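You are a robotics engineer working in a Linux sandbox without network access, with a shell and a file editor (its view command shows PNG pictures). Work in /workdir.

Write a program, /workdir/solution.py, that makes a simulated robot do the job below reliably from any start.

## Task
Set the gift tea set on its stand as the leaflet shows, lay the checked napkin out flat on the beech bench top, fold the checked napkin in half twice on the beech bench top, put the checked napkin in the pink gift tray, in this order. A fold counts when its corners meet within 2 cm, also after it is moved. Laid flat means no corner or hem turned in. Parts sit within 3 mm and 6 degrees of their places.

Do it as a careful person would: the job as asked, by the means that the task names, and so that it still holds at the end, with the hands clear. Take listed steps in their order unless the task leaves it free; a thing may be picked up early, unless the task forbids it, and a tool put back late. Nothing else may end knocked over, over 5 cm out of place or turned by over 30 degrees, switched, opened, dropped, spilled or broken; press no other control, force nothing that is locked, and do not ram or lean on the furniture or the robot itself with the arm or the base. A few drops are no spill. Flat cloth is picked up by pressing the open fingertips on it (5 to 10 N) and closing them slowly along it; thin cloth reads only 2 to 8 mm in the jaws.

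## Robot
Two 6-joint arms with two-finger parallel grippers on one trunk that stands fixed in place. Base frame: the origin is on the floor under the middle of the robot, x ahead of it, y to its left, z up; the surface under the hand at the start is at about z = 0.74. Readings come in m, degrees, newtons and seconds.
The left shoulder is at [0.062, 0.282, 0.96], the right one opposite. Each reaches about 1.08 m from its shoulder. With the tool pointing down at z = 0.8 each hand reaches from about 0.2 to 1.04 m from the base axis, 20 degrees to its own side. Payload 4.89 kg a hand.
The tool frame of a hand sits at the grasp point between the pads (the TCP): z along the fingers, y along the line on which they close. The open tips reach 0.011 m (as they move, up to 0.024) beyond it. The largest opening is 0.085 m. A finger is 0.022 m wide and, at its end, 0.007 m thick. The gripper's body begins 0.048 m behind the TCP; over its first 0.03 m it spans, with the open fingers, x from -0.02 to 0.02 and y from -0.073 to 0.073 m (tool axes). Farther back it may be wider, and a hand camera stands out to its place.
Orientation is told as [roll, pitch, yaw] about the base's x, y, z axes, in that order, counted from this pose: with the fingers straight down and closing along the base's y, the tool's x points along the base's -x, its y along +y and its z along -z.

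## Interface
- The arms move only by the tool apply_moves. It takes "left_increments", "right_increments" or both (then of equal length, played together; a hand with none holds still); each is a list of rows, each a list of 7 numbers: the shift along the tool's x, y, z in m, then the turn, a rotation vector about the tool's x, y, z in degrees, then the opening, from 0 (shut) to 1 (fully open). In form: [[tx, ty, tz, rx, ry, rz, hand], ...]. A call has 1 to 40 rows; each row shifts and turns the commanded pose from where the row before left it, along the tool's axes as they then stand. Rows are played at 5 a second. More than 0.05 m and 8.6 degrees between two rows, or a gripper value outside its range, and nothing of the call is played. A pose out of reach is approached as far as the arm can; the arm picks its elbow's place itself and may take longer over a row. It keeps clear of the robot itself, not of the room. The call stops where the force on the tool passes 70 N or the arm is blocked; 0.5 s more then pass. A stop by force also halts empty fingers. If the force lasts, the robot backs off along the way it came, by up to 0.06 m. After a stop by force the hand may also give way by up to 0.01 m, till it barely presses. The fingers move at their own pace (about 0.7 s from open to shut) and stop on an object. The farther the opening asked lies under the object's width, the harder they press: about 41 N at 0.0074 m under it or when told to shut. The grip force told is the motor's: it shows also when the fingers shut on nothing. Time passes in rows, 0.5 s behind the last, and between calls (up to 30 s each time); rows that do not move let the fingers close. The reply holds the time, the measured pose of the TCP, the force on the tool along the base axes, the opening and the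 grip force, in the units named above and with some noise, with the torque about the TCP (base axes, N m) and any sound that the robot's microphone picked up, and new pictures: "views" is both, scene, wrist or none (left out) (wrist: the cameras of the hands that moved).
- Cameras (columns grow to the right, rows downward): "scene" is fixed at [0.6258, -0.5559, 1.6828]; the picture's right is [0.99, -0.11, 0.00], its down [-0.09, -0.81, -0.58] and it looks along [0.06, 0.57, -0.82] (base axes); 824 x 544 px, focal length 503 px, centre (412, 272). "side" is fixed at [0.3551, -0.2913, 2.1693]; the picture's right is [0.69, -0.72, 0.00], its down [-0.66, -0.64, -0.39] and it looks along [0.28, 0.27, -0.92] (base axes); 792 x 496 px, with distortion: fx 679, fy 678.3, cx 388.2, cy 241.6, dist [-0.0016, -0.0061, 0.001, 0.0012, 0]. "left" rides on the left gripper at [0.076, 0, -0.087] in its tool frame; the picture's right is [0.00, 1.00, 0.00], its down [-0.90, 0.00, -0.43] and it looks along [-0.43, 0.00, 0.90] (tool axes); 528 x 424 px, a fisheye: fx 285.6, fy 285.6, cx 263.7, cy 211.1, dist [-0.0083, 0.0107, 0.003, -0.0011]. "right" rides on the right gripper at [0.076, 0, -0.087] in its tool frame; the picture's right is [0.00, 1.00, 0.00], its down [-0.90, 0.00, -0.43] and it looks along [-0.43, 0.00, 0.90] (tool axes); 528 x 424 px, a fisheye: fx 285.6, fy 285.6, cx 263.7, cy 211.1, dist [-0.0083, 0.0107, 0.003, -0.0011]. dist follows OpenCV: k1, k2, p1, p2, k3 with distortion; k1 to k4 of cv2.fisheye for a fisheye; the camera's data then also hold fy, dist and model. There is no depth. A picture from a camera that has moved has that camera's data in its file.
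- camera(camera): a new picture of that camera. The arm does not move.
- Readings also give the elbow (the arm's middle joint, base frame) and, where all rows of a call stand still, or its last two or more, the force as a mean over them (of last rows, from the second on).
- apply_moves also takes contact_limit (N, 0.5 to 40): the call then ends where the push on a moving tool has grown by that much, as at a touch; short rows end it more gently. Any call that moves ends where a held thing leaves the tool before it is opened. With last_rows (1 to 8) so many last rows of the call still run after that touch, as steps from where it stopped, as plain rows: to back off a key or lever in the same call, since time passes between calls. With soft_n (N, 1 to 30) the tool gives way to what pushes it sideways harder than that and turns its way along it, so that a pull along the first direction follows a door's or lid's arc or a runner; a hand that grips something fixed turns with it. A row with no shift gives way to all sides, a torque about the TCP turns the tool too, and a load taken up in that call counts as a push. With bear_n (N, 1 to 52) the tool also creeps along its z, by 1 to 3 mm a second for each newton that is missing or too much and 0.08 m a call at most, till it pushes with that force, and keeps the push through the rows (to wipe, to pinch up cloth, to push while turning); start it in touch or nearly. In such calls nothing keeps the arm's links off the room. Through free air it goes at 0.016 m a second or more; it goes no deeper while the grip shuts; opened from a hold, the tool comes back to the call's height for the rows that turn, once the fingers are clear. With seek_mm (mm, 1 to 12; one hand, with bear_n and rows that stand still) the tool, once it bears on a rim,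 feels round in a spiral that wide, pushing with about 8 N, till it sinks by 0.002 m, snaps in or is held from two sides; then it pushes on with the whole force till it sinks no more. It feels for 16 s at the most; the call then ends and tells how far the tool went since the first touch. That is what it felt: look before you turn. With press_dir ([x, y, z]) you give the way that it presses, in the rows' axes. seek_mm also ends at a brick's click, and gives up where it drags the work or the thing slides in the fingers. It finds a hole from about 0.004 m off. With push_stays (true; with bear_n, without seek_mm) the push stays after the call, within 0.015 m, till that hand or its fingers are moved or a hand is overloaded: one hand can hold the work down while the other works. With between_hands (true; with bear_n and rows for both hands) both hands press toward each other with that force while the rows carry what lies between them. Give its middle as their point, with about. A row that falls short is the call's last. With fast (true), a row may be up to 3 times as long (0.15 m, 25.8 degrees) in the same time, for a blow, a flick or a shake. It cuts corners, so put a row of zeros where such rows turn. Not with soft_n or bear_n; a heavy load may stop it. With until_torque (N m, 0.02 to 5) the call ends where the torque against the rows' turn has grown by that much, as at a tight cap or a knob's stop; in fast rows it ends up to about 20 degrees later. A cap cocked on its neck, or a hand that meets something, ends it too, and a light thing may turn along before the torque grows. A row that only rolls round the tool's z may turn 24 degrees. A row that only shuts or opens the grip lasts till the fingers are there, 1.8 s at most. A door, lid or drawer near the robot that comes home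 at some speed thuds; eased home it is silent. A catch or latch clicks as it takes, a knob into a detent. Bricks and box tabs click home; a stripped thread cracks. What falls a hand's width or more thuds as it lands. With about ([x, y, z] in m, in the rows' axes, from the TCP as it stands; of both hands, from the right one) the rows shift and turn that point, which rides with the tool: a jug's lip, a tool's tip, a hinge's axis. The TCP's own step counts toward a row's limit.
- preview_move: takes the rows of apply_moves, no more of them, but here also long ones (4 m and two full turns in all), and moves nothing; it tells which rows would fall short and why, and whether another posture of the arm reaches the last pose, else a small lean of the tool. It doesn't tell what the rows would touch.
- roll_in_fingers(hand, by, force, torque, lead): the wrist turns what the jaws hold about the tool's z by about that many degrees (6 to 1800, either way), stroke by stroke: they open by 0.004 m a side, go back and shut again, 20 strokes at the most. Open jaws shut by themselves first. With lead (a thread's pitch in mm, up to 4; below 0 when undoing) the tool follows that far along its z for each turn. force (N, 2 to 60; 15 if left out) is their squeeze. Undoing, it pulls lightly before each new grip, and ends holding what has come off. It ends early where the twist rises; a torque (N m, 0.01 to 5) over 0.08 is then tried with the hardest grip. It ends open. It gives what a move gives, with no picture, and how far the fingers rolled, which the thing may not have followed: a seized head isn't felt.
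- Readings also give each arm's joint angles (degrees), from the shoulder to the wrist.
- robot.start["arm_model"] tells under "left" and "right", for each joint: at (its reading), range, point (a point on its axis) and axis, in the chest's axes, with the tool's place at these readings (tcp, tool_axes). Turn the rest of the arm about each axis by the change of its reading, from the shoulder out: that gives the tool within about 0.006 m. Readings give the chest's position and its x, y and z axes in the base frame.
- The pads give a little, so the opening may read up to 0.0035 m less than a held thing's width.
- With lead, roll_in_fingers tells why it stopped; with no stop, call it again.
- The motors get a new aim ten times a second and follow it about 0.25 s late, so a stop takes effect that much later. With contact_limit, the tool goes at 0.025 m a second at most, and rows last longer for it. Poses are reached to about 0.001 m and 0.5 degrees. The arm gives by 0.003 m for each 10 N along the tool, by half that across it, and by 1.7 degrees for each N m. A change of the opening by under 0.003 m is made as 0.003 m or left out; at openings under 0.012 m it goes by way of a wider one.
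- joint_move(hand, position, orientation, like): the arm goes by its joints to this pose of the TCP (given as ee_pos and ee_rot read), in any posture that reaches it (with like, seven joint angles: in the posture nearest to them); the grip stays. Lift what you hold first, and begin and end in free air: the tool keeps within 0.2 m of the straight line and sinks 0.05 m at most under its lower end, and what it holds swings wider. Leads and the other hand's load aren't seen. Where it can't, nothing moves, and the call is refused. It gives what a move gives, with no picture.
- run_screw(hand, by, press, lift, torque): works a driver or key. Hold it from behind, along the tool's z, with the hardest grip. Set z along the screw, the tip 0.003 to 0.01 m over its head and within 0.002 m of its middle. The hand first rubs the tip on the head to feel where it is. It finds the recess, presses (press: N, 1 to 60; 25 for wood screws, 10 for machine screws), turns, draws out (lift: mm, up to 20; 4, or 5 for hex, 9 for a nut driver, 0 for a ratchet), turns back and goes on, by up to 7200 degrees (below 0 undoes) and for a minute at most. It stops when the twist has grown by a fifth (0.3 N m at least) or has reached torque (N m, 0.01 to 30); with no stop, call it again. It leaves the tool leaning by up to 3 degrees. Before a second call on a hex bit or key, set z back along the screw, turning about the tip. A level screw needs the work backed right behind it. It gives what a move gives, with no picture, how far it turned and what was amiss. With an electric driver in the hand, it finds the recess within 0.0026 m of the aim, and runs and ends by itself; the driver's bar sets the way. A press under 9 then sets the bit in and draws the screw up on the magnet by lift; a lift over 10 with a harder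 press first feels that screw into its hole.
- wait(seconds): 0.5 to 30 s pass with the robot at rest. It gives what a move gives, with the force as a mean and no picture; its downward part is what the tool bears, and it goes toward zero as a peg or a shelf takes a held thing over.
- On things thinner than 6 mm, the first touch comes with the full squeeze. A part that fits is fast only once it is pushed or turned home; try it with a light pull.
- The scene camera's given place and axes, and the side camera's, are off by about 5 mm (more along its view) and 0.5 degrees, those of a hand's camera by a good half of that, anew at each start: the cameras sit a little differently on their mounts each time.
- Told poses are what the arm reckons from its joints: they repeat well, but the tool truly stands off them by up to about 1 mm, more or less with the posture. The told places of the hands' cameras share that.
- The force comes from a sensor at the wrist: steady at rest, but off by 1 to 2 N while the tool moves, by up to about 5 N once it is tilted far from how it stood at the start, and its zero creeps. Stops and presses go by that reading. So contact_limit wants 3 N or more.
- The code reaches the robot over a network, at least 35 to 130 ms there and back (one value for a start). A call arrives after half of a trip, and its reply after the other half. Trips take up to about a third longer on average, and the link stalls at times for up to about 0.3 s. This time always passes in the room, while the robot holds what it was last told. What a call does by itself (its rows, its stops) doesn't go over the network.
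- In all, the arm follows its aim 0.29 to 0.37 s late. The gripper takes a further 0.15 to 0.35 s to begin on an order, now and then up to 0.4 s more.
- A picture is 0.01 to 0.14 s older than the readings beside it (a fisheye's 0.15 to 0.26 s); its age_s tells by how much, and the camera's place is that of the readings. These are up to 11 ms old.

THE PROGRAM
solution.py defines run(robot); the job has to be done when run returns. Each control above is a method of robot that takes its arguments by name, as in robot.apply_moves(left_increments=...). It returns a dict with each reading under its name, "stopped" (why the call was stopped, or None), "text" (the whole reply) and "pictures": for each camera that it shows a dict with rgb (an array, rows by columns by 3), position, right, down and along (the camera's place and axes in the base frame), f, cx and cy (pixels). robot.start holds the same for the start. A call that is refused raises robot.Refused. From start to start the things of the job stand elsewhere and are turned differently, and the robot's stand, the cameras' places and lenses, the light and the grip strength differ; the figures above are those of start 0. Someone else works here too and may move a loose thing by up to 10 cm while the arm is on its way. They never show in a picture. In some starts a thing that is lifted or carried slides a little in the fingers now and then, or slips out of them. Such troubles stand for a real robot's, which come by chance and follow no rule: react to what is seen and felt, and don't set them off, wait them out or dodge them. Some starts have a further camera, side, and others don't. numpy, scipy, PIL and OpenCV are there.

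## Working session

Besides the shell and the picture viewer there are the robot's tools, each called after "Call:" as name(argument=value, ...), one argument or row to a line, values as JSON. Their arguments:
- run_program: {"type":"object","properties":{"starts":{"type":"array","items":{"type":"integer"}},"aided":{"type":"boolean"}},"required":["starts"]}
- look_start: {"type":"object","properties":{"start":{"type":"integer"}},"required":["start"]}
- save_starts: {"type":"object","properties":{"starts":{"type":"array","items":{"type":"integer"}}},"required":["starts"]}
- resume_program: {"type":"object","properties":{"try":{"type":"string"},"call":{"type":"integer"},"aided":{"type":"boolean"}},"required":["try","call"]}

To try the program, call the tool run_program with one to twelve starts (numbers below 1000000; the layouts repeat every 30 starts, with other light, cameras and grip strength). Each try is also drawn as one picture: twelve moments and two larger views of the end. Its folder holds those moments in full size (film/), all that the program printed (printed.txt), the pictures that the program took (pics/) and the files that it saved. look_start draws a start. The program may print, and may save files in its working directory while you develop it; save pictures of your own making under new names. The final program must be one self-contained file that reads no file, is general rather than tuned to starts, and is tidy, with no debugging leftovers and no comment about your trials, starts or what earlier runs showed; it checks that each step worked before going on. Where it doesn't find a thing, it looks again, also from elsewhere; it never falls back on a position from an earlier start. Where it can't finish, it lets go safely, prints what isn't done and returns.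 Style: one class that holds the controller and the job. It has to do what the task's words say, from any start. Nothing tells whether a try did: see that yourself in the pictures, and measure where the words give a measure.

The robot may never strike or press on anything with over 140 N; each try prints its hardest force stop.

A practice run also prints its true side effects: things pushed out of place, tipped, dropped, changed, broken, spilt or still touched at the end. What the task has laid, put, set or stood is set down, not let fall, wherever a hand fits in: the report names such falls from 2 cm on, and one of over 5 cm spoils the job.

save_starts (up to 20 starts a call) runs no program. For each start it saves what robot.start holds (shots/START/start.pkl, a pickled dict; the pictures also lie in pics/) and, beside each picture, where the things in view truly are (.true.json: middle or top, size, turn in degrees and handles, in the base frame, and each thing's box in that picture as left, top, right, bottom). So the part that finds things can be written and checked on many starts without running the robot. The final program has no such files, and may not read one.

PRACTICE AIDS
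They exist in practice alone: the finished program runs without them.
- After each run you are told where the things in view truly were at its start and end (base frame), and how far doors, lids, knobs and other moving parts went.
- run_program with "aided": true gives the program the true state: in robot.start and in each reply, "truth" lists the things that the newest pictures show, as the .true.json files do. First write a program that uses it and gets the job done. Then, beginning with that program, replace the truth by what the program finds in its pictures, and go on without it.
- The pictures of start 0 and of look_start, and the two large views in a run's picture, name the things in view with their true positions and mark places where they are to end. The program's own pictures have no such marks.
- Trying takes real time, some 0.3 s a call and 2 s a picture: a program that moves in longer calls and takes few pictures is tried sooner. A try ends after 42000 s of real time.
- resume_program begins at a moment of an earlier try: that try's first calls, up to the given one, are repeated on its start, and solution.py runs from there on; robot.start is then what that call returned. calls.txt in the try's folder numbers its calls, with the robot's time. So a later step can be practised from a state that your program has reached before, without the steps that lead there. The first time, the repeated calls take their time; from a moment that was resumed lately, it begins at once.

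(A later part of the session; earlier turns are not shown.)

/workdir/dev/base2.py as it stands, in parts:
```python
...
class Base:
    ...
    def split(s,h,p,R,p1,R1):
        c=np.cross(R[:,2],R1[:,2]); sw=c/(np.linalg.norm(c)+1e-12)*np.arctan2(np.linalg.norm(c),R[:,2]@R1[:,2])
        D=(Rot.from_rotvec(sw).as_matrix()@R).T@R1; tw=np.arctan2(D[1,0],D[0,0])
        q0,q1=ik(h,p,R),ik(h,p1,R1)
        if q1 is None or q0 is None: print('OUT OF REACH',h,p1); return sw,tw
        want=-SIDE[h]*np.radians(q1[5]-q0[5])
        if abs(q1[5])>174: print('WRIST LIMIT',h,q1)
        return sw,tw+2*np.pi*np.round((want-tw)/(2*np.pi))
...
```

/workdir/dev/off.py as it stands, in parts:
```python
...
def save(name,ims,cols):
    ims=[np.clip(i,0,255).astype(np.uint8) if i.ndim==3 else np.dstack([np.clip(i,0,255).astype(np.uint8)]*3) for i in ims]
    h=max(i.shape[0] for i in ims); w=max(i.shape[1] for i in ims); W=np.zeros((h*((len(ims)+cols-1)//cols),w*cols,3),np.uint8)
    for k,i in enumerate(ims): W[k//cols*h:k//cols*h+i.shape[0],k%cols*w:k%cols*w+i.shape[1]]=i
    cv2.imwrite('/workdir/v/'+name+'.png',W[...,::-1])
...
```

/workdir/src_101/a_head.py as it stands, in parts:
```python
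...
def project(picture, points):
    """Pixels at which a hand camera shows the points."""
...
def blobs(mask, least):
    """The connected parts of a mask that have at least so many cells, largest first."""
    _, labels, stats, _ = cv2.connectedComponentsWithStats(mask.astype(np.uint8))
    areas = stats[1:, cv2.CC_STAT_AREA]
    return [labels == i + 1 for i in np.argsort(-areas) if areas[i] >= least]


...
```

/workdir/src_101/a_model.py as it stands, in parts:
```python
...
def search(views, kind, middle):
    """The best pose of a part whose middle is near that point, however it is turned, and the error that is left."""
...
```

Call:
run_program(
  starts=[180,181,182,183,184,185,186,187,188,189,190,191],
)

```text
start 180: the program ran to its end; ended at 1054 s after 731 calls; force stops 0; side effects: none; picture: runs/101_start180/film.png
truly, at the start (base frame, m): tea set stand middle [0.565, 0.295, 0.747], turned -86.0 degrees; gift teapot middle [0.808, 0.175, 0.757], turned 9.0 degrees; coiled teapot lid middle [0.752, 0.293, 0.759], turned -90.0 degrees; gift teacup middle [0.757, 0.474, 0.756], turned 49.0 degrees; gift teacup middle [0.673, 0.411, 0.764], turned -32.0 degrees; gift teacup middle [0.68, 0.241, 0.764], turned -102.0 degrees; gift teacup middle [0.789, 0.416, 0.764], turned 83.0 degrees; checked napkin middle [0.654, 0.094, 0.761], its own corners [[0.59, 0.073, 0.74], [0.684, 0.013, 0.745], [0.765, 0.105, 0.741], [0.559, 0.181, 0.741]], 34% lying open; beech bench top top [0.83, 0.245, 0.74], turned -90.0 degrees; tray top [0.625, -0.258, 0.744], turned -87.0 degrees; board of tea things middle [0.72, 0.345, 0.746], turned -90.0 degrees; pink gift tray middle [0.625, -0.258, 0.751], turned -87.0 degrees
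truly, at the end (base frame, m): tea set stand middle [0.565, 0.295, 0.747], turned -86.0 degrees; gift teapot middle [0.589, 0.291, 0.774], turned -86.0 degrees; coiled teapot lid middle [0.589, 0.295, 0.8], turned -176.0 degrees; gift teacup middle [0.538, 0.22, 0.761], turned -86.0 degrees; gift teacup middle [0.529, 0.364, 0.761], turned -86.0 degrees; gift teacup middle [0.531, 0.316, 0.761], turned -86.0 degrees; gift teacup middle [0.535, 0.268, 0.761], turned -87.0 degrees; checked napkin middle [0.639, -0.257, 0.748], its own corners [[0.57, -0.329, 0.747], [0.591, -0.332, 0.744], [0.567, -0.332, 0.745], [0.573, -0.337, 0.745]], 26% lying open; beech bench top top [0.83, 0.245, 0.74], turned -90.0 degrees; tray top [0.626, -0.261, 0.744], turned -87.0 degrees; pink gift tray middle [0.626, -0.261, 0.751], turned -87.0 degrees; board of tea things middle [0.72, 0.345, 0.746], turned -90.0 degrees

start 181: the program ran to its end; ended at 1106 s after 743 calls; force stops 0; side effects: none; picture: runs/101_start181/film.png
truly, at the start (base frame, m): tea set stand middle [0.547, 0.293, 0.747], turned 83.0 degrees; gift teapot middle [0.774, 0.363, 0.777], turned 89.0 degrees; coiled teapot lid middle [0.743, 0.205, 0.759], turned -92.0 degrees; gift teacup middle [0.796, 0.253, 0.757], turned 79.0 degrees; gift teacup middle [0.678, 0.289, 0.764], turned -92.0 degrees; gift teacup middle [0.758, 0.142, 0.764], turned -68.0 degrees; gift teacup middle [0.674, 0.173, 0.764], turned -92.0 degrees; checked napkin middle [0.656, -0.067, 0.753], its own corners [[0.593, -0.111, 0.744], [0.735, -0.103, 0.742], [0.752, -0.059, 0.741], [0.538, 0.009, 0.741]], 37% lying open; beech bench top top [0.83, 0.145, 0.74], turned -90.0 degrees; tray top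 [0.632, -0.305, 0.744], turned -58.0 degrees; pink gift tray middle [0.632, -0.305, 0.751], turned -58.0 degrees; board of tea things middle [0.713, 0.258, 0.746], turned -92.0 degrees
truly, at the end (base frame, m): tea set stand middle [0.547, 0.293, 0.747], turned 83.0 degrees; gift teapot middle [0.524, 0.3, 0.774], turned 83.0 degrees; coiled teapot lid middle [0.523, 0.296, 0.8], turned -51.0 degrees; gift teacup middle [0.587, 0.362, 0.761], turned 83.0 degrees; gift teacup middle [0.576, 0.266, 0.761], turned 84.0 degrees; gift teacup middle [0.582, 0.314, 0.761], turned 82.0 degrees; gift teacup middle [0.57, 0.219, 0.761], turned 84.0 degrees; checked napkin middle [0.635, -0.301, 0.747], its own corners [[0.61, -0.399, 0.745], [0.615, -0.38, 0.747], [0.613, -0.399, 0.754], [0.607, -0.391, 0.745]], 27% lying open; beech bench top top [0.83, 0.145, 0.74], turned -90.0 degrees; tray top [0.633, -0.303, 0.744], turned -58.0 degrees; pink gift tray middle [0.633, -0.303, 0.751], turned -58.0 degrees; board of tea things middle [0.713, 0.258, 0.746], turned -92.0 degrees

start 182: the program ran to its end; ended at 5093 s after 3833 calls; force stops 0; side effects: none; picture: runs/101_start182/film.png
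truly, at the start (base frame, m): tea set stand middle [0.374, 0.34, 0.747], turned 99.0 degrees; gift teapot middle [0.643, 0.269, 0.777], turned -91.0 degrees; coiled teapot lid middle [0.614, 0.198, 0.759], turned -86.0 degrees; gift teacup middle [0.528, 0.294, 0.764], turned 89.0 degrees; gift teacup middle [0.592, 0.355, 0.764], turned -99.0 degrees; gift teacup middle [0.544, 0.217, 0.764], turned -86.0 degrees; gift teacup middle [0.569, 0.121, 0.758], turned 29.0 degrees; checked napkin middle [0.611, -0.058, 0.757], its own corners [[0.561, -0.061, 0.741], [0.651, -0.089, 0.741], [0.717, -0.043, 0.741], [0.518, 0.034, 0.741]], 31% lying open; beech bench top top [0.68, 0.145, 0.74], turned -90.0 degrees; tray top [0.445, -0.334, 0.744], turned -85.0 degrees; board of tea things middle [0.578, 0.248, 0.746], turned -86.0 degrees; tea set leaflet middle [0.867, 0.093, 0.873], turned -80.0 degrees; pink gift tray middle [0.445, -0.334, 0.751], turned -85.0 degrees
truly, at the end (base frame, m): tea set stand middle [0.374, 0.34, 0.747], turned 99.0 degrees; gift teapot middle [0.35, 0.341, 0.774], turned 98.0 degrees; coiled teapot lid middle [0.35, 0.337, 0.8], turned -20.0 degrees; gift teacup middle [0.416, 0.276, 0.761], turned 98.0 degrees; gift teacup middle [0.402, 0.37, 0.761], turned 98.0 degrees; gift teacup middle [0.409, 0.322, 0.761], turned 98.0 degrees; gift teacup middle [0.396, 0.418, 0.761], turned 98.0 degrees; checked napkin middle [0.553, -0.083, 0.742], its own corners [[0.675, -0.229, 0.745], [0.684, 0.041, 0.742], [0.41, 0.068, 0.747], [0.418, -0.213, 0.741]], 93% lying open; beech bench top top [0.68, 0.145, 0.74], turned -90.0 degrees; tray top [0.449, -0.335, 0.744], turned -84.0 degrees; pink gift tray middle [0.449, -0.335, 0.751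], turned -84.0 degrees; board of tea things middle [0.578, 0.248, 0.746], turned -86.0 degrees
Not done: the napkin is not folded and in the tray (the napkin could not be laid flat).

start 183: the program ran to its end; ended at 1033 s after 717 calls; force stops 0; side effects: none; picture: runs/101_start183/film.png
truly, at the start (base frame, m): tea set stand middle [0.435, 0.298, 0.747], turned -100.0 degrees; gift teapot middle [0.568, 0.258, 0.777], turned 143.0 degrees; coiled teapot lid middle [0.67, 0.167, 0.752], turned -143.0 degrees; gift teacup middle [0.584, 0.383, 0.764], turned -90.0 degrees; gift teacup middle [0.584, 0.325, 0.764], turned -90.0 degrees; gift teacup middle [0.679, 0.24, 0.764], turned -71.0 degrees; gift teacup middle [0.556, 0.166, 0.756], turned -141.0 degrees; checked napkin middle [0.624, 0.056, 0.756], its own corners [[0.549, 0.047, 0.741], [0.661, -0.007, 0.741], [0.733, 0.07, 0.741], [0.557, 0.153, 0.741]], 28% lying open; beech bench top top [0.73, 0.195, 0.74], turned -90.0 degrees; tray top [0.536, -0.187, 0.744], turned -66.0 degrees; board of tea things middle [0.62, 0.295, 0.746], turned -90.0 degrees; pink gift tray middle [0.536, -0.187, 0.751], turned -66.0 degrees; tea set leaflet middle [0.948, 0.191, 0.873], turned -86.0 degrees
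truly, at the end (base frame, m): tea set stand middle [0.435, 0.298, 0.747], turned -100.0 degrees; gift teapot middle [0.458, 0.289, 0.774], turned -100.0 degrees; coiled teapot lid middle [0.46, 0.293, 0.8], turned 109.0 degrees; gift teacup middle [0.415, 0.373, 0.761], turned -99.0 degrees; gift teacup middle [0.408, 0.326, 0.761], turned -99.0 degrees; gift teacup middle [0.391, 0.232, 0.761], turned -99.0 degrees; gift teacup middle [0.4, 0.278, 0.761], turned -99.0 degrees; checked napkin middle [0.539, -0.175, 0.746], its own corners [[0.504, -0.269, 0.753], [0.512, -0.266, 0.753], [0.51, -0.272, 0.745], [0.511, -0.266, 0.745]], 27% lying open; beech bench top top [0.73, 0.195, 0.74], turned -90.0 degrees; tray top [0.535, -0.187, 0.744], turned -67.0 degrees; board of tea things middle [0.62, 0.295, 0.746], turned -90.0 degrees; pink gift tray middle [0.535, -0.187, 0.751], turned -67.0 degrees

start 184: the program ran to its end; ended at 1196 s after 859 calls; force stops 0; side effects: none; picture: runs/101_start184/film.png
truly, at the start (base frame, m): tea set stand middle [0.485, 0.252, 0.747], turned 118.0 degrees; gift teapot middle [0.679, 0.384, 0.777], turned 57.0 degrees; coiled teapot lid middle [0.776, 0.316, 0.748], turned 115.0 degrees; gift teacup middle [0.593, 0.487, 0.752], turned -177.0 degrees; gift teacup middle [0.706, 0.474, 0.756], turned 44.0 degrees; gift teacup middle [0.62, 0.27, 0.764], turned -12.0 degrees; gift teacup middle [0.766, 0.24, 0.752], turned 98.0 degrees; checked napkin middle [0.71, 0.069, 0.756], its own corners [[0.611, 0.043, 0.744], [0.758, 0.027, 0.744], [0.8, 0.046, 0.741], [0.634, 0.165, 0.741]], 32% lying open; beech bench top top [0.78, 0.245, 0.74], turned -90.0 degrees; tray top [0.562, -0.121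, 0.744], turned -101.0 degrees; pink gift tray middle [0.562, -0.121, 0.751], turned -101.0 degrees; board of tea things middle [0.67, 0.345, 0.746], turned -90.0 degrees
truly, at the end (base frame, m): tea set stand middle [0.485, 0.252, 0.747], turned 118.0 degrees; gift teapot middle [0.461, 0.245, 0.774], turned 118.0 degrees; coiled teapot lid middle [0.464, 0.24, 0.8], turned 89.0 degrees; gift teacup middle [0.501, 0.289, 0.761], turned 118.0 degrees; gift teacup middle [0.478, 0.332, 0.761], turned 117.0 degrees; gift teacup middle [0.546, 0.205, 0.761], turned 119.0 degrees; gift teacup middle [0.524, 0.246, 0.761], turned 117.0 degrees; checked napkin middle [0.569, -0.119, 0.748], its own corners [[0.485, -0.168, 0.758], [0.483, -0.173, 0.746], [0.485, -0.177, 0.745], [0.5, -0.179, 0.745]], 26% lying open; beech bench top top [0.78, 0.245, 0.74], turned -90.0 degrees; tray top [0.563, -0.122, 0.744], turned -101.0 degrees; board of tea things middle [0.67, 0.345, 0.746], turned -90.0 degrees; pink gift tray middle [0.563, -0.122, 0.751], turned -101.0 degrees

start 185: the program ran to its end; ended at 1783 s after 1215 calls; force stops 0; side effects: none; picture: runs/101_start185/film.png
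truly, at the start (base frame, m): tea set stand middle [0.555, 0.318, 0.747], turned 87.0 degrees; gift teapot middle [0.745, 0.33, 0.777], turned -89.0 degrees; coiled teapot lid middle [0.747, 0.245, 0.759], turned -89.0 degrees; gift teacup middle [0.758, 0.402, 0.764], turned 76.0 degrees; gift teacup middle [0.674, 0.195, 0.764], turned 164.0 degrees; gift teacup middle [0.82, 0.197, 0.753], turned -83.0 degrees; gift teacup middle [0.657, 0.271, 0.764], turned 132.0 degrees; checked napkin middle [0.707, 0.057, 0.757], its own corners [[0.641, 0.071, 0.741], [0.734, 0.02, 0.746], [0.813, 0.009, 0.741], [0.649, 0.175, 0.741]], 32% lying open; beech bench top top [0.83, 0.195, 0.74], turned -90.0 degrees; tray top [0.643, -0.186, 0.744], turned -101.0 degrees; pink gift tray middle [0.643, -0.186, 0.751], turned -101.0 degrees; board of tea things middle [0.714, 0.296, 0.746], turned -89.0 degrees
truly, at the end (base frame, m): tea set stand middle [0.555, 0.318, 0.747], turned 87.0 degrees; gift teapot middle [0.531, 0.324, 0.774], turned 87.0 degrees; coiled teapot lid middle [0.531, 0.32, 0.8], turned -51.0 degrees; gift teacup middle [0.588, 0.342, 0.761], turned 86.0 degrees; gift teacup middle [0.586, 0.294, 0.761], turned 85.0 degrees; gift teacup middle [0.59, 0.39, 0.761], turned 86.0 degrees; gift teacup middle [0.583, 0.246, 0.761], turned 85.0 degrees; checked napkin middle [0.654, -0.179, 0.747], its own corners [[0.568, -0.226, 0.746], [0.568, -0.229, 0.745], [0.566, -0.233, 0.752], [0.591, -0.235, 0.759]], 26% lying open; beech bench top top [0.83, 0.195, 0.74], turned -90.0 degrees; tray top [0.643, -0.187, 0.744], turned -101.0 degrees; board of tea things middle [0.714, 0.296, 0.746], turned -89.0 degrees; pink gift tray middle [0.643, -0.187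, 0.751], turned -101.0 degrees

start 186: the program ran to its end; ended at 1340 s after 940 calls; force stops 0; side effects: none; picture: runs/101_start186/film.png
truly, at the start (base frame, m): tea set stand middle [0.449, 0.228, 0.747], turned -83.0 degrees; gift teapot middle [0.669, 0.306, 0.777], turned 25.0 degrees; coiled teapot lid middle [0.652, 0.243, 0.759], turned -90.0 degrees; gift teacup middle [0.679, 0.387, 0.764], turned 22.0 degrees; gift teacup middle [0.612, 0.398, 0.764], turned 37.0 degrees; gift teacup middle [0.584, 0.267, 0.764], turned -90.0 degrees; gift teacup middle [0.676, 0.182, 0.764], turned 152.0 degrees; checked napkin middle [0.623, 0.036, 0.759], its own corners [[0.548, 0.037, 0.741], [0.649, -0.01, 0.748], [0.777, 0.048, 0.741], [0.561, 0.136, 0.741]], 32% lying open; beech bench top top [0.73, 0.195, 0.74], turned -90.0 degrees; tray top [0.484, -0.244, 0.744], turned -76.0 degrees; board of tea things middle [0.62, 0.295, 0.746], turned -90.0 degrees; pink gift tray middle [0.484, -0.244, 0.751], turned -76.0 degrees; tea set leaflet middle [0.94, 0.195, 0.873], turned -101.0 degrees
truly, at the end (base frame, m): tea set stand middle [0.449, 0.228, 0.747], turned -83.0 degrees; gift teapot middle [0.474, 0.226, 0.774], turned -83.0 degrees; coiled teapot lid middle [0.473, 0.23, 0.8], turned 180.0 degrees; gift teacup middle [0.425, 0.151, 0.761], turned -82.0 degrees; gift teacup middle [0.415, 0.247, 0.761], turned -83.0 degrees; gift teacup middle [0.409, 0.294, 0.761], turned -82.0 degrees; gift teacup middle [0.42, 0.199, 0.761], turned -84.0 degrees; checked napkin middle [0.491, -0.234, 0.748], its own corners [[0.431, -0.309, 0.748], [0.457, -0.312, 0.745], [0.435, -0.319, 0.745], [0.435, -0.314, 0.746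]], 26% lying open; beech bench top top [0.73, 0.195, 0.74], turned -90.0 degrees; tray top [0.484, -0.245, 0.744], turned -77.0 degrees; pink gift tray middle [0.484, -0.245, 0.751], turned -77.0 degrees; board of tea things middle [0.62, 0.295, 0.746], turned -90.0 degrees

start 187: the program ran to its end; ended at 1078 s after 740 calls; force stops 0; side effects: none; picture: runs/101_start187/film.png
truly, at the start (base frame, m): tea set stand middle [0.527, 0.438, 0.747], turned -99.0 degrees; gift teapot middle [0.864, 0.464, 0.761], turned -101.0 degrees; coiled teapot lid middle [0.826, 0.34, 0.748], turned -32.0 degrees; gift teacup middle [0.637, 0.512, 0.757], turned 57.0 degrees; gift teacup middle [0.789, 0.286, 0.764], turned 132.0 degrees; gift teacup middle [0.669, 0.371, 0.764], turned -177.0 degrees; gift teacup middle [0.745, 0.34, 0.764], turned -179.0 degrees; checked napkin middle [0.661, 0.104, 0.758], its own corners [[0.612, 0.091, 0.743], [0.716, 0.054, 0.741], [0.759, 0.141, 0.741], [0.572, 0.182, 0.741]], 27% lying open; beech bench top top [0.83, 0.295, 0.74], turned -90.0 degrees; tray top [0.655, -0.168, 0.744], turned -84.0 degrees; board of tea things middle [0.72, 0.395, 0.746], turned -90.0 degrees; pink gift tray middle [0.655, -0.168, 0.751], turned -84.0 degrees
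truly, at the end (base frame, m): tea set stand middle [0.527, 0.438, 0.747], turned -99.0 degrees; gift teapot middle [0.55, 0.43, 0.774], turned -101.0 degrees; coiled teapot lid middle [0.552, 0.435, 0.8], turned 101.0 degrees; gift teacup middle [0.508, 0.512, 0.761], turned -99.0 degrees; gift teacup middle [0.484, 0.37, 0.761], turned -99.0 degrees; gift teacup middle [0.5, 0.466, 0.761], turned -99.0 degrees; gift teacup middle [0.492, 0.419, 0.761], turned -100.0 degrees; checked napkin middle [0.66, -0.166, 0.748], its own corners [[0.597, -0.247, 0.745], [0.609, -0.242, 0.744], [0.595, -0.24, 0.752], [0.609, -0.233, 0.755]], 26% lying open; beech bench top top [0.83, 0.295, 0.74], turned -90.0 degrees; tray top [0.655, -0.168, 0.744], turned -85.0 degrees; board of tea things middle [0.72, 0.395, 0.746], turned -90.0 degrees; pink gift tray middle [0.655, -0.168, 0.751], turned -85.0 degrees

start 188: the program ran to its end; ended at 1128 s after 813 calls; force stops 0; side effects: none; picture: runs/101_start188/film.png
truly, at the start (base frame, m): tea set stand middle [0.513, 0.282, 0.747], turned -96.0 degrees; gift teapot middle [0.724, 0.485, 0.757], turned -6.0 degrees; coiled teapot lid middle [0.702, 0.293, 0.759], turned -90.0 degrees; gift teacup middle [0.716, 0.381, 0.764], turned 172.0 degrees; gift teacup middle [0.733, 0.2, 0.752], turned 6.0 degrees; gift teacup middle [0.634, 0.317, 0.764], turned -90.0 degrees; gift teacup middle [0.606, 0.456, 0.764], turned -9.0 degrees; checked napkin middle [0.615, 0.037, 0.76], its own corners [[0.546, 0.025, 0.741], [0.652, -0.023, 0.763], [0.72, 0.058, 0.741], [0.566, 0.134, 0.741]], 24% lying open; beech bench top top [0.78, 0.245, 0.74], turned -90.0 degrees; tray top [0.541, -0.208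, 0.744], turned -109.0 degrees; pink gift tray middle [0.541, -0.208, 0.751], turned -109.0 degrees; board of tea things middle [0.67, 0.345, 0.746], turned -90.0 degrees; tea set leaflet middle [0.964, 0.15, 0.873], turned -104.0 degrees
truly, at the end (base frame, m): tea set stand middle [0.513, 0.282, 0.747], turned -96.0 degrees; gift teapot middle [0.537, 0.276, 0.774], turned -96.0 degrees; coiled teapot lid middle [0.536, 0.28, 0.8], turned 164.0 degrees; gift teacup middle [0.474, 0.213, 0.761], turned -95.0 degrees; gift teacup middle [0.479, 0.26, 0.761], turned -97.0 degrees; gift teacup middle [0.483, 0.309, 0.761], turned -97.0 degrees; gift teacup middle [0.488, 0.357, 0.761], turned -95.0 degrees; checked napkin middle [0.554, -0.211, 0.748], its own corners [[0.458, -0.251, 0.745], [0.459, -0.253, 0.745], [0.469, -0.256, 0.753], [0.481, -0.255, 0.744]], 27% lying open; beech bench top top [0.78, 0.245, 0.74], turned -90.0 degrees; tray top [0.541, -0.208, 0.744], turned -109.0 degrees; board of tea things middle [0.67, 0.345, 0.746], turned -90.0 degrees; pink gift tray middle [0.541, -0.208, 0.751], turned -109.0 degrees

start 189: the program ran to its end; ended at 1732 s after 1228 calls; force stops 0; side effects: none; picture: runs/101_start189/film.png
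truly, at the start (base frame, m): tea set stand middle [0.433, 0.153, 0.747], turned 115.0 degrees; gift teapot middle [0.682, 0.272, 0.777], turned 20.0 degrees; coiled teapot lid middle [0.652, 0.143, 0.759], turned -90.0 degrees; gift teacup middle [0.555, 0.306, 0.764], turned -30.0 degrees; gift teacup middle [0.584, 0.225, 0.764], turned -90.0 degrees; gift teacup middle [0.584, 0.167, 0.764], turned -90.0 degrees; gift teacup middle [0.618, 0.065, 0.757], turned 177.0 degrees; checked napkin middle [0.648, -0.046, 0.759], its own corners [[0.584, -0.036, 0.741], [0.679, -0.082, 0.75], [0.748, -0.087, 0.741], [0.585, 0.063, 0.741]], 29% lying open; beech bench top top [0.73, 0.095, 0.74], turned -90.0 degrees; tray top [0.523, -0.307, 0.744], turned -82.0 degrees; pink gift tray middle [0.523, -0.307, 0.751], turned -82.0 degrees; board of tea things middle [0.62, 0.195, 0.746], turned -90.0 degrees
truly, at the end (base frame, m): tea set stand middle [0.433, 0.153, 0.747], turned 115.0 degrees; gift teapot middle [0.409, 0.148, 0.774], turned 115.0 degrees; coiled teapot lid middle [0.411, 0.144, 0.8], turned 14.0 degrees; gift teacup middle [0.451, 0.189, 0.761], turned 116.0 degrees; gift teacup middle [0.472, 0.145, 0.761], turned 113.0 degrees; gift teacup middle [0.492, 0.102, 0.761], turned 111.0 degrees; gift teacup middle [0.431, 0.232, 0.761], turned 112.0 degrees; checked napkin middle [0.527, -0.309, 0.747], its own corners [[0.464, -0.381, 0.745], [0.47, -0.389, 0.751], [0.468, -0.388, 0.751], [0.465, -0.385, 0.75]], 26% lying open; beech bench top top [0.73, 0.095, 0.74], turned -90.0 degrees; tray top [0.524, -0.309, 0.744], turned -82.0 degrees; pink gift tray middle [0.524, -0.309, 0.751], turned -82.0 degrees; board of tea things middle [0.62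, 0.195, 0.746], turned -90.0 degrees

start 190: the program ran to its end; ended at 1000 s after 719 calls; force stops 0; side effects: none; picture: runs/101_start190/film.png
truly, at the start (base frame, m): tea set stand middle [0.451, 0.258, 0.747], turned -87.0 degrees; gift teapot middle [0.583, 0.314, 0.777], turned -1.0 degrees; coiled teapot lid middle [0.655, 0.185, 0.759], turned -87.0 degrees; gift teacup middle [0.667, 0.13, 0.764], turned 126.0 degrees; gift teacup middle [0.654, 0.352, 0.764], turned 75.0 degrees; gift teacup middle [0.539, 0.202, 0.757], turned -61.0 degrees; gift teacup middle [0.722, 0.238, 0.752], turned 105.0 degrees; checked napkin middle [0.605, -0.02, 0.757], its own corners [[0.552, -0.023, 0.742], [0.643, -0.092, 0.742], [0.718, -0.012, 0.741], [0.515, 0.076, 0.741]], 33% lying open; beech bench top top [0.73, 0.145, 0.74], turned -90.0 degrees; tray top [0.493, -0.258, 0.744], turned -90.0 degrees; board of tea things middle [0.62, 0.235, 0.746], turned -87.0 degrees; pink gift tray middle [0.493, -0.258, 0.751], turned -90.0 degrees; tea set leaflet middle [0.958, 0.189, 0.873], turned -75.0 degrees
truly, at the end (base frame, m): tea set stand middle [0.451, 0.258, 0.747], turned -87.0 degrees; gift teapot middle [0.476, 0.255, 0.774], turned -87.0 degrees; coiled teapot lid middle [0.475, 0.259, 0.8], turned -162.0 degrees; gift teacup middle [0.421, 0.231, 0.761], turned -87.0 degrees; gift teacup middle [0.418, 0.279, 0.761], turned -88.0 degrees; gift teacup middle [0.416, 0.327, 0.761], turned -86.0 degrees; gift teacup middle [0.424, 0.183, 0.761], turned -87.0 degrees; checked napkin middle [0.495, -0.254, 0.747], its own corners [[0.426, -0.325, 0.748], [0.422, -0.322, 0.745], [0.425, -0.319, 0.745], [0.428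, -0.323, 0.749]], 27% lying open; beech bench top top [0.73, 0.145, 0.74], turned -90.0 degrees; tray top [0.491, -0.258, 0.744], turned -90.0 degrees; pink gift tray middle [0.491, -0.258, 0.751], turned -90.0 degrees; board of tea things middle [0.62, 0.235, 0.746], turned -87.0 degrees

start 191: the program ran to its end; ended at 1014 s after 731 calls; force stops 0; side effects: none; picture: runs/101_start191/film.png
truly, at the start (base frame, m): tea set stand middle [0.547, 0.324, 0.747], turned 89.0 degrees; gift teapot middle [0.771, 0.421, 0.777], turned 100.0 degrees; coiled teapot lid middle [0.752, 0.293, 0.759], turned -90.0 degrees; gift teacup middle [0.721, 0.472, 0.756], turned 45.0 degrees; gift teacup middle [0.748, 0.247, 0.764], turned 176.0 degrees; gift teacup middle [0.651, 0.456, 0.764], turned 143.0 degrees; gift teacup middle [0.684, 0.259, 0.764], turned -90.0 degrees; checked napkin middle [0.725, 0.069, 0.757], its own corners [[0.648, 0.063, 0.742], [0.753, 0.003, 0.742], [0.857, 0.048, 0.741], [0.661, 0.177, 0.741]], 31% lying open; beech bench top top [0.83, 0.245, 0.74], turned -90.0 degrees; tray top [0.624, -0.191, 0.744], turned -121.0 degrees; board of tea things middle [0.72, 0.345, 0.746], turned -90.0 degrees; pink gift tray middle [0.624, -0.191, 0.751], turned -121.0 degrees
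truly, at the end (base frame, m): tea set stand middle [0.547, 0.324, 0.747], turned 89.0 degrees; gift teapot middle [0.522, 0.329, 0.774], turned 90.0 degrees; coiled teapot lid middle [0.522, 0.325, 0.8], turned 1.0 degrees; gift teacup middle [0.579, 0.349, 0.761], turned 87.0 degrees; gift teacup middle [0.58, 0.396, 0.761], turned 90.0 degrees; gift teacup middle [0.578, 0.301, 0.761], turned 88.0 degrees; gift teacup middle [0.577, 0.252, 0.761], turned 87.0 degrees; checked napkin middle [0.628, -0.189, 0.747], its own corners [[0.533, -0.216, 0.747], [0.533, -0.213, 0.748], [0.531, -0.203, 0.745], [0.531, -0.207, 0.745]], 27% lying open; beech bench top top [0.83, 0.245, 0.74], turned -90.0 degrees; tray top [0.623, -0.193, 0.744], turned -122.0 degrees; board of tea things middle [0.72, 0.345, 0.746], turned -90.0 degrees; pink gift tray middle [0.623, -0.193, 0.751], turned -122.0 degrees
```

```bash
cd /workdir; ls runs/101_start180; ls runs/101_start180/pics | grep png | tail -32 | tr '\n' ' '; tail -150 runs/101_start180/calls.txt | cut -c1-110 | grep -v preview | head -100; cat mont.py; cat dev/off.py | head -60
```

```text
calls.txt
film
film.png
pics
printed.txt
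solution.py
565_right.png 568_right.png 571_left.png 576_right.png 580_right.png 581_left.png 590_right.png 591_left.png 600_right.png 620_left.png 623_left.png 626_left.png 650_left.png 662_right.png 665_right.png 668_right.png 683_right.png 693_right.png 696_right.png 706_right.png 710_right.png 724_right.png 727_right.png 742_right.png 745_right.png 748_right.png 762_right.png 765_right.png 768_right.png 773_left.png 776_left.png 779_left.png 582 817.0 s apply_moves
584 821.8 s apply_moves
586 823.8 s apply_moves
587 826.5 s apply_moves
589 828.1 s apply_moves
591 832.5 s apply_moves
593 837.3 s apply_moves
595 839.3 s apply_moves
596 842.2 s apply_moves
598 843.8 s apply_moves
600 848.1 s apply_moves
602 852.3 s apply_moves
603 852.3 s camera
605 856.1 s apply_moves
607 860.2 s apply_moves
609 861.8 s apply_moves
610 869.3 s apply_moves
612 870.9 s apply_moves
614 874.1 s apply_moves
615 874.1 s camera
617 877.2 s apply_moves
618 877.3 s camera
620 880.3 s apply_moves
621 880.4 s camera
624 884.6 s apply_moves
626 893.5 s apply_moves
628 897.3 s apply_moves
630 904.5 s apply_moves
632 908.9 s apply_moves
634 912.1 s apply_moves
635 912.1 s camera
637 915.4 s apply_moves
639 917.4 s apply_moves
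640 920.1 s apply_moves
642 921.7 s apply_moves
644 924.9 s apply_moves
645 925.0 s camera
647 926.9 s apply_moves
648 926.9 s camera
650 930.9 s apply_moves
652 932.2 s apply_moves
653 937.8 s apply_moves
655 939.4 s apply_moves
657 942.4 s apply_moves
658 942.4 s camera
660 946.3 s apply_moves
661 946.4 s camera
664 951.5 s apply_moves
666 953.9 s apply_moves
667 958.2 s apply_moves
669 966.8 s apply_moves
670 968.9 s apply_moves
672 970.3 s apply_moves
674 973.1 s apply_moves
675 973.1 s camera
677 976.0 s apply_moves
678 976.0 s camera
681 980.6 s apply_moves
683 989.6 s apply_moves
685 993.4 s apply_moves
687 999.6 s apply_moves
689 1003.0 s apply_moves
691 1006.0 s apply_moves
692 1006.0 s camera
694 1008.1 s apply_moves
695 1008.2 s camera
697 1010.0 s apply_moves
698 1010.1 s camera
701 1013.7 s apply_moves
703 1016.1 s apply_moves
704 1020.2 s apply_moves
706 1023.4 s apply_moves
707 1025.4 s apply_moves
709 1026.7 s apply_moves
711 1029.5 s apply_moves
712 1029.6 s camera
714 1031.6 s apply_moves
715 1031.7 s camera
717 1033.8 s apply_moves
718 1033.8 s camera
720 1036.2 s apply_moves
722 1039.2 s apply_moves
723 1039.3 s camera
725 1041.7 s apply_moves
726 1041.9 s camera
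728 1045.7 s apply_moves
729 1045.8 s camera
731 1054.2 s apply_moves
import sys
from PIL import Image
out,cols,scale=sys.argv[1],int(sys.argv[2]),float(sys.argv[3])
ims=[Image.open(f).convert('RGB') for f in sys.argv[4:]]
ims=[i.resize((int(i.width*scale),int(i.height*scale)),Image.LANCZOS) for i in ims]
w=max(i.width for i in ims);h=max(i.height for i in ims)
W=Image.new('RGB',(w*cols,h*((len(ims)+cols-1)//cols)))
for k,i in enumerate(ims): W.paste(i,((k%cols)*w,(k//cols)*h))
W.save(out)
import pickle,sys,glob,json
src=''.join(open(f).read() for f in sorted(glob.glob('/workdir/src/[a-y]_*.py')))
exec(compile(src,'all','exec'))
class Fake:
    def __init__(s,start): s.start=start
def job(i): return TeaSetJob(Fake(pickle.load(open(f'/workdir/shots/{i}/start.pkl','rb'))))
def save(name,ims,cols):
    ims=[np.clip(i,0,255).astype(np.uint8) if i.ndim==3 else np.dstack([np.clip(i,0,255).astype(np.uint8)]*3) for i in ims]
    h=max(i.shape[0] for i in ims); w=max(i.shape[1] for i in ims); W=np.zeros((h*((len(ims)+cols-1)//cols),w*cols,3),np.uint8)
    for k,i in enumerate(ims): W[k//cols*h:k//cols*h+i.shape[0],k%cols*w:k%cols*w+i.shape[1]]=i
    cv2.imwrite('/workdir/v/'+name+'.png',W[...,::-1])
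def shots(run):
    S=pickle.load(open(f'/workdir/runs/{run}/shots.pkl','rb')); j=TeaSetJob(Fake(S[0]['reading'])); out=[]
    for s in S:
        j.reading=s['reading']; j.mount[s['hand']]=s['mount'] if not isinstance(s['mount'],tuple) else j.mount[s['hand']]; j.balance[s['hand']]=s.get('balance',np.ones(3,np.float32)); raw={**s['raw'],'rgb':cv2.imdecode(s['raw']['rgb'],1)}
        p=j.develop(s['hand'],raw); p.update(tag=s['tag'],truth=s['truth'],by=s.get('by'),reading=s['reading']); p['told']=np.array(raw['position']); out.append(p)
        if len(out)==4 and isinstance(s['mount'],tuple):
            for h in SIDE:
                if [q for q in out if q['hand']==h]: j.calibrate([q for q in out if q['hand']==h])
    return j,out
R21=['021_start%d'%i for i in (0,3,4,7,8,11,19,24,25,22)]
def target(p,D=0.165): t,A=p['tool']; return t+A@(CAMERA+D*np.array([-0.259,0,0.966]))
def crop(p,c,r=50,s=2):
    u,v=project(p,np.array(c,float)); return cv2.resize(cv2.getRectSubPix(p['rgb'],(2*r,2*r),(float(u),float(v))),None,fx=s,fy=s,interpolation=cv2.INTER_CUBIC)
```

```bash
cd /workdir && cat > /tmp/m.py <<'EOF'
import glob,re,sys,json
import numpy as np,cv2
exec(open('/workdir/dev/off.py').read())
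def load(f):
    d=json.load(open(f[:-4]+'.json')); d=d.get('camera',d) if isinstance(d.get('camera'),dict) else d
    rgb=cv2.imread(f)[...,::-1].astype(np.float32)
    return dict(rgb=rgb,dist=d['dist'],focal=np.array([d['f'],d['fy']]),centre=np.array([d['cx'],d['cy']]),position=np.array(d['position']),axes=np.column_stack([d['right'],d['down'],d['along']]),seen=np.ones(rgb.shape[:2],np.uint8))
def files(run): return sorted(glob.glob(f'/workdir/runs/{run}/pics/*t.png'),key=lambda f:int(re.search(r'/(\d+)_\w+.png',f)[1]))
EOF
cat runs/101_start180/pics/662_right.json; cat > /tmp/m2.py <<'EOF'
exec(open('/tmp/m.py').read())
ims=[]
for s in (180,185,186,188):
    F=files(f'101_start{s}')
    # last 22..
    for f in F[-24:-6:1]:
        im=cv2.resize(cv2.imread(f)[...,::-1],None,fx=.42,fy=.42,interpolation=cv2.INTER_AREA).copy()
        cv2.putText(im,f'{s} '+f.split('/')[-1][:-4],(2,12),0,.4,(255,0,0),1); ims.append(im)
save('a',ims,9)
EOF
python3 /tmp/m2.py
```

```text
{"position": [0.5633, -0.3086, 1.1788], "right": [-1.0, 0.0018, -0.004], "down": [0.0006, 0.9628, 0.2701], "along": [0.0044, 0.2701, -0.9628], "f": 285.6, "cx": 263.7, "cy": 211.1, "fy": 285.6, "dist": [-0.0083, 0.0107, 0.003, -0.0011], "model": "fisheye", "age_s": 0.173}
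```

View /workdir/v/a.png

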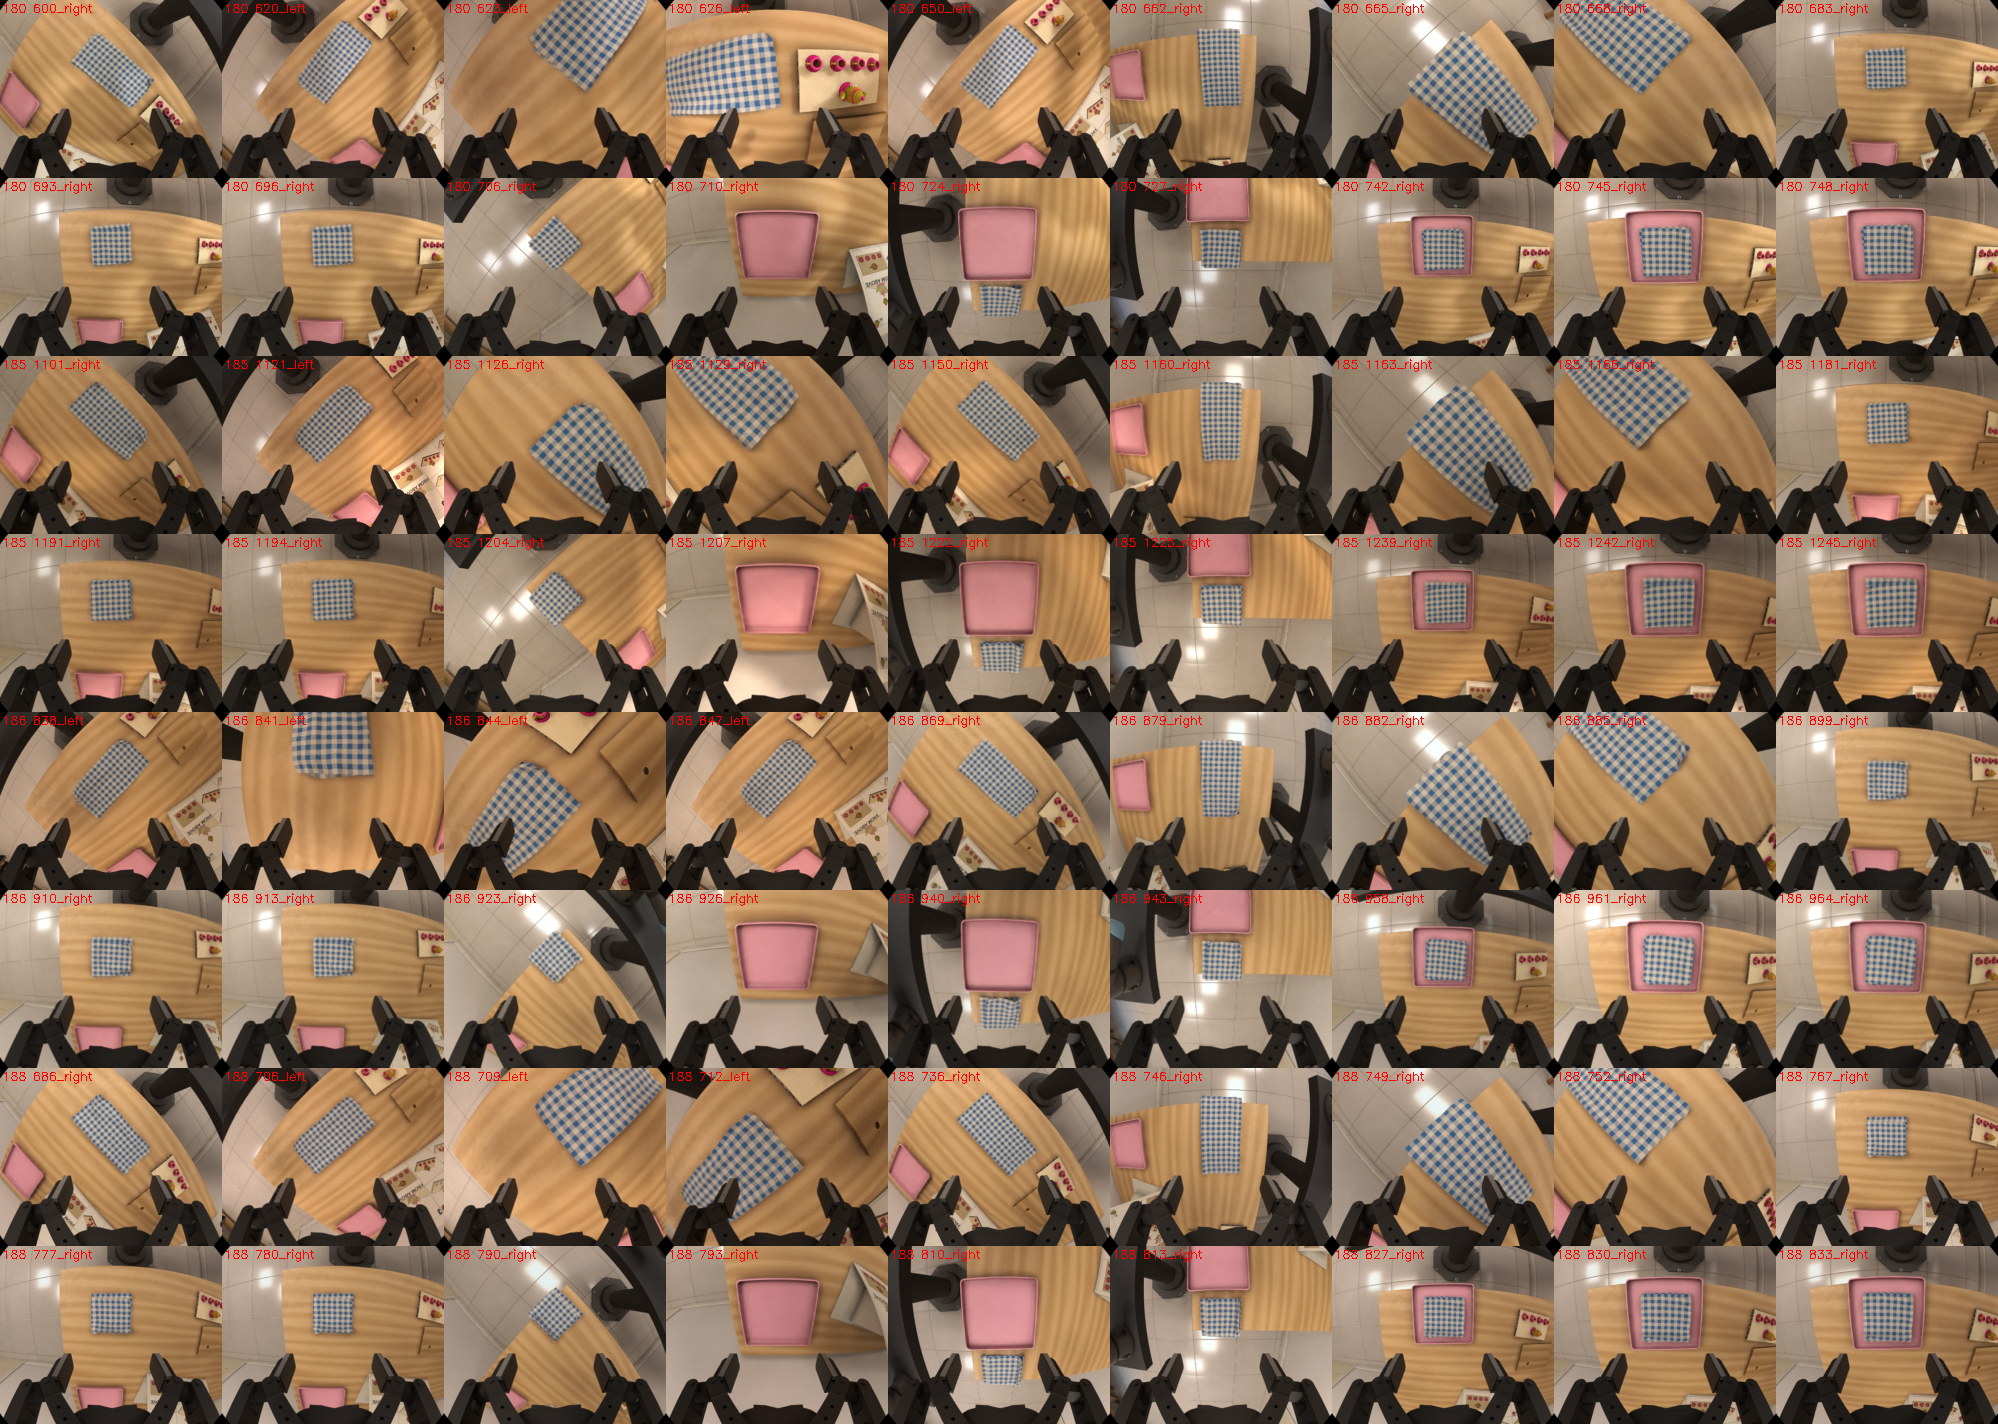

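```bash
cd /workdir && cat > /tmp/m3.py <<'EOF'
exec(open('/tmp/m.py').read())
def plan(p,lo,hi,cell,z=0.745):
    x,y=np.meshgrid(np.arange(hi[0],lo[0],-cell),np.arange(hi[1],lo[1],-cell),indexing='ij'); P=np.stack([x,y,np.full_like(x,z)],-1)
    u,v=project(p,P).astype(np.float32).transpose(2,0,1); return cv2.remap(p['rgb'],u,v,cv2.INTER_CUBIC),P
def corner(p,side):
    im,P=plan(p,(0.2,-0.55),(0.9,0.3),0.002); m=(im[...,2]>im[...,0]*1.0)&(im[...,2]>50); m=cv2.morphologyEx(m.astype(np.uint8),cv2.MORPH_CLOSE,np.ones((11,11)))>0
    b=blobs(m,100)[0]; Q=P[b]; return Q[np.argmax(-Q[:,0]+side*Q[:,1])]
sets={180:[(600,1),(626,1),(668,1),(600,-1),(623,-1),(650,-1),(665,-1),(683,1),(693,1),(748,-1)],
185:[(1101,1),(1129,1),(1166,1),(1101,-1),(1126,-1),(1150,-1),(1163,-1),(1181,1),(1191,1),(1245,-1)],
186:[(838,1),(844,1),(885,1),(838,-1),(841,-1),(869,-1),(882,-1),(899,1),(910,1),(964,-1)],
188:[(686,1),(712,1),(752,1),(686,-1),(709,-1),(736,-1),(749,-1),(767,1),(777,1),(833,-1)]}
ims=[]
for s,L in sets.items():
    for n,side in L:
        f=glob.glob(f'/workdir/runs/101_start{s}/pics/{n}_*.png')[0]; p=load(f); c=corner(p,side)+[0.025,-side*0.025,0]
        im,_=plan(p,c-0.05,c+0.05,0.0005); im=np.clip(im,0,255).astype(np.uint8)[:200,:200].copy(); cv2.putText(im,f'{s} {n} {side}',(2,12),0,.45,(255,0,0),1); ims.append(im)
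save('a',ims,10)
EOF
python3 /tmp/m3.py
```

```text
(no output)
```

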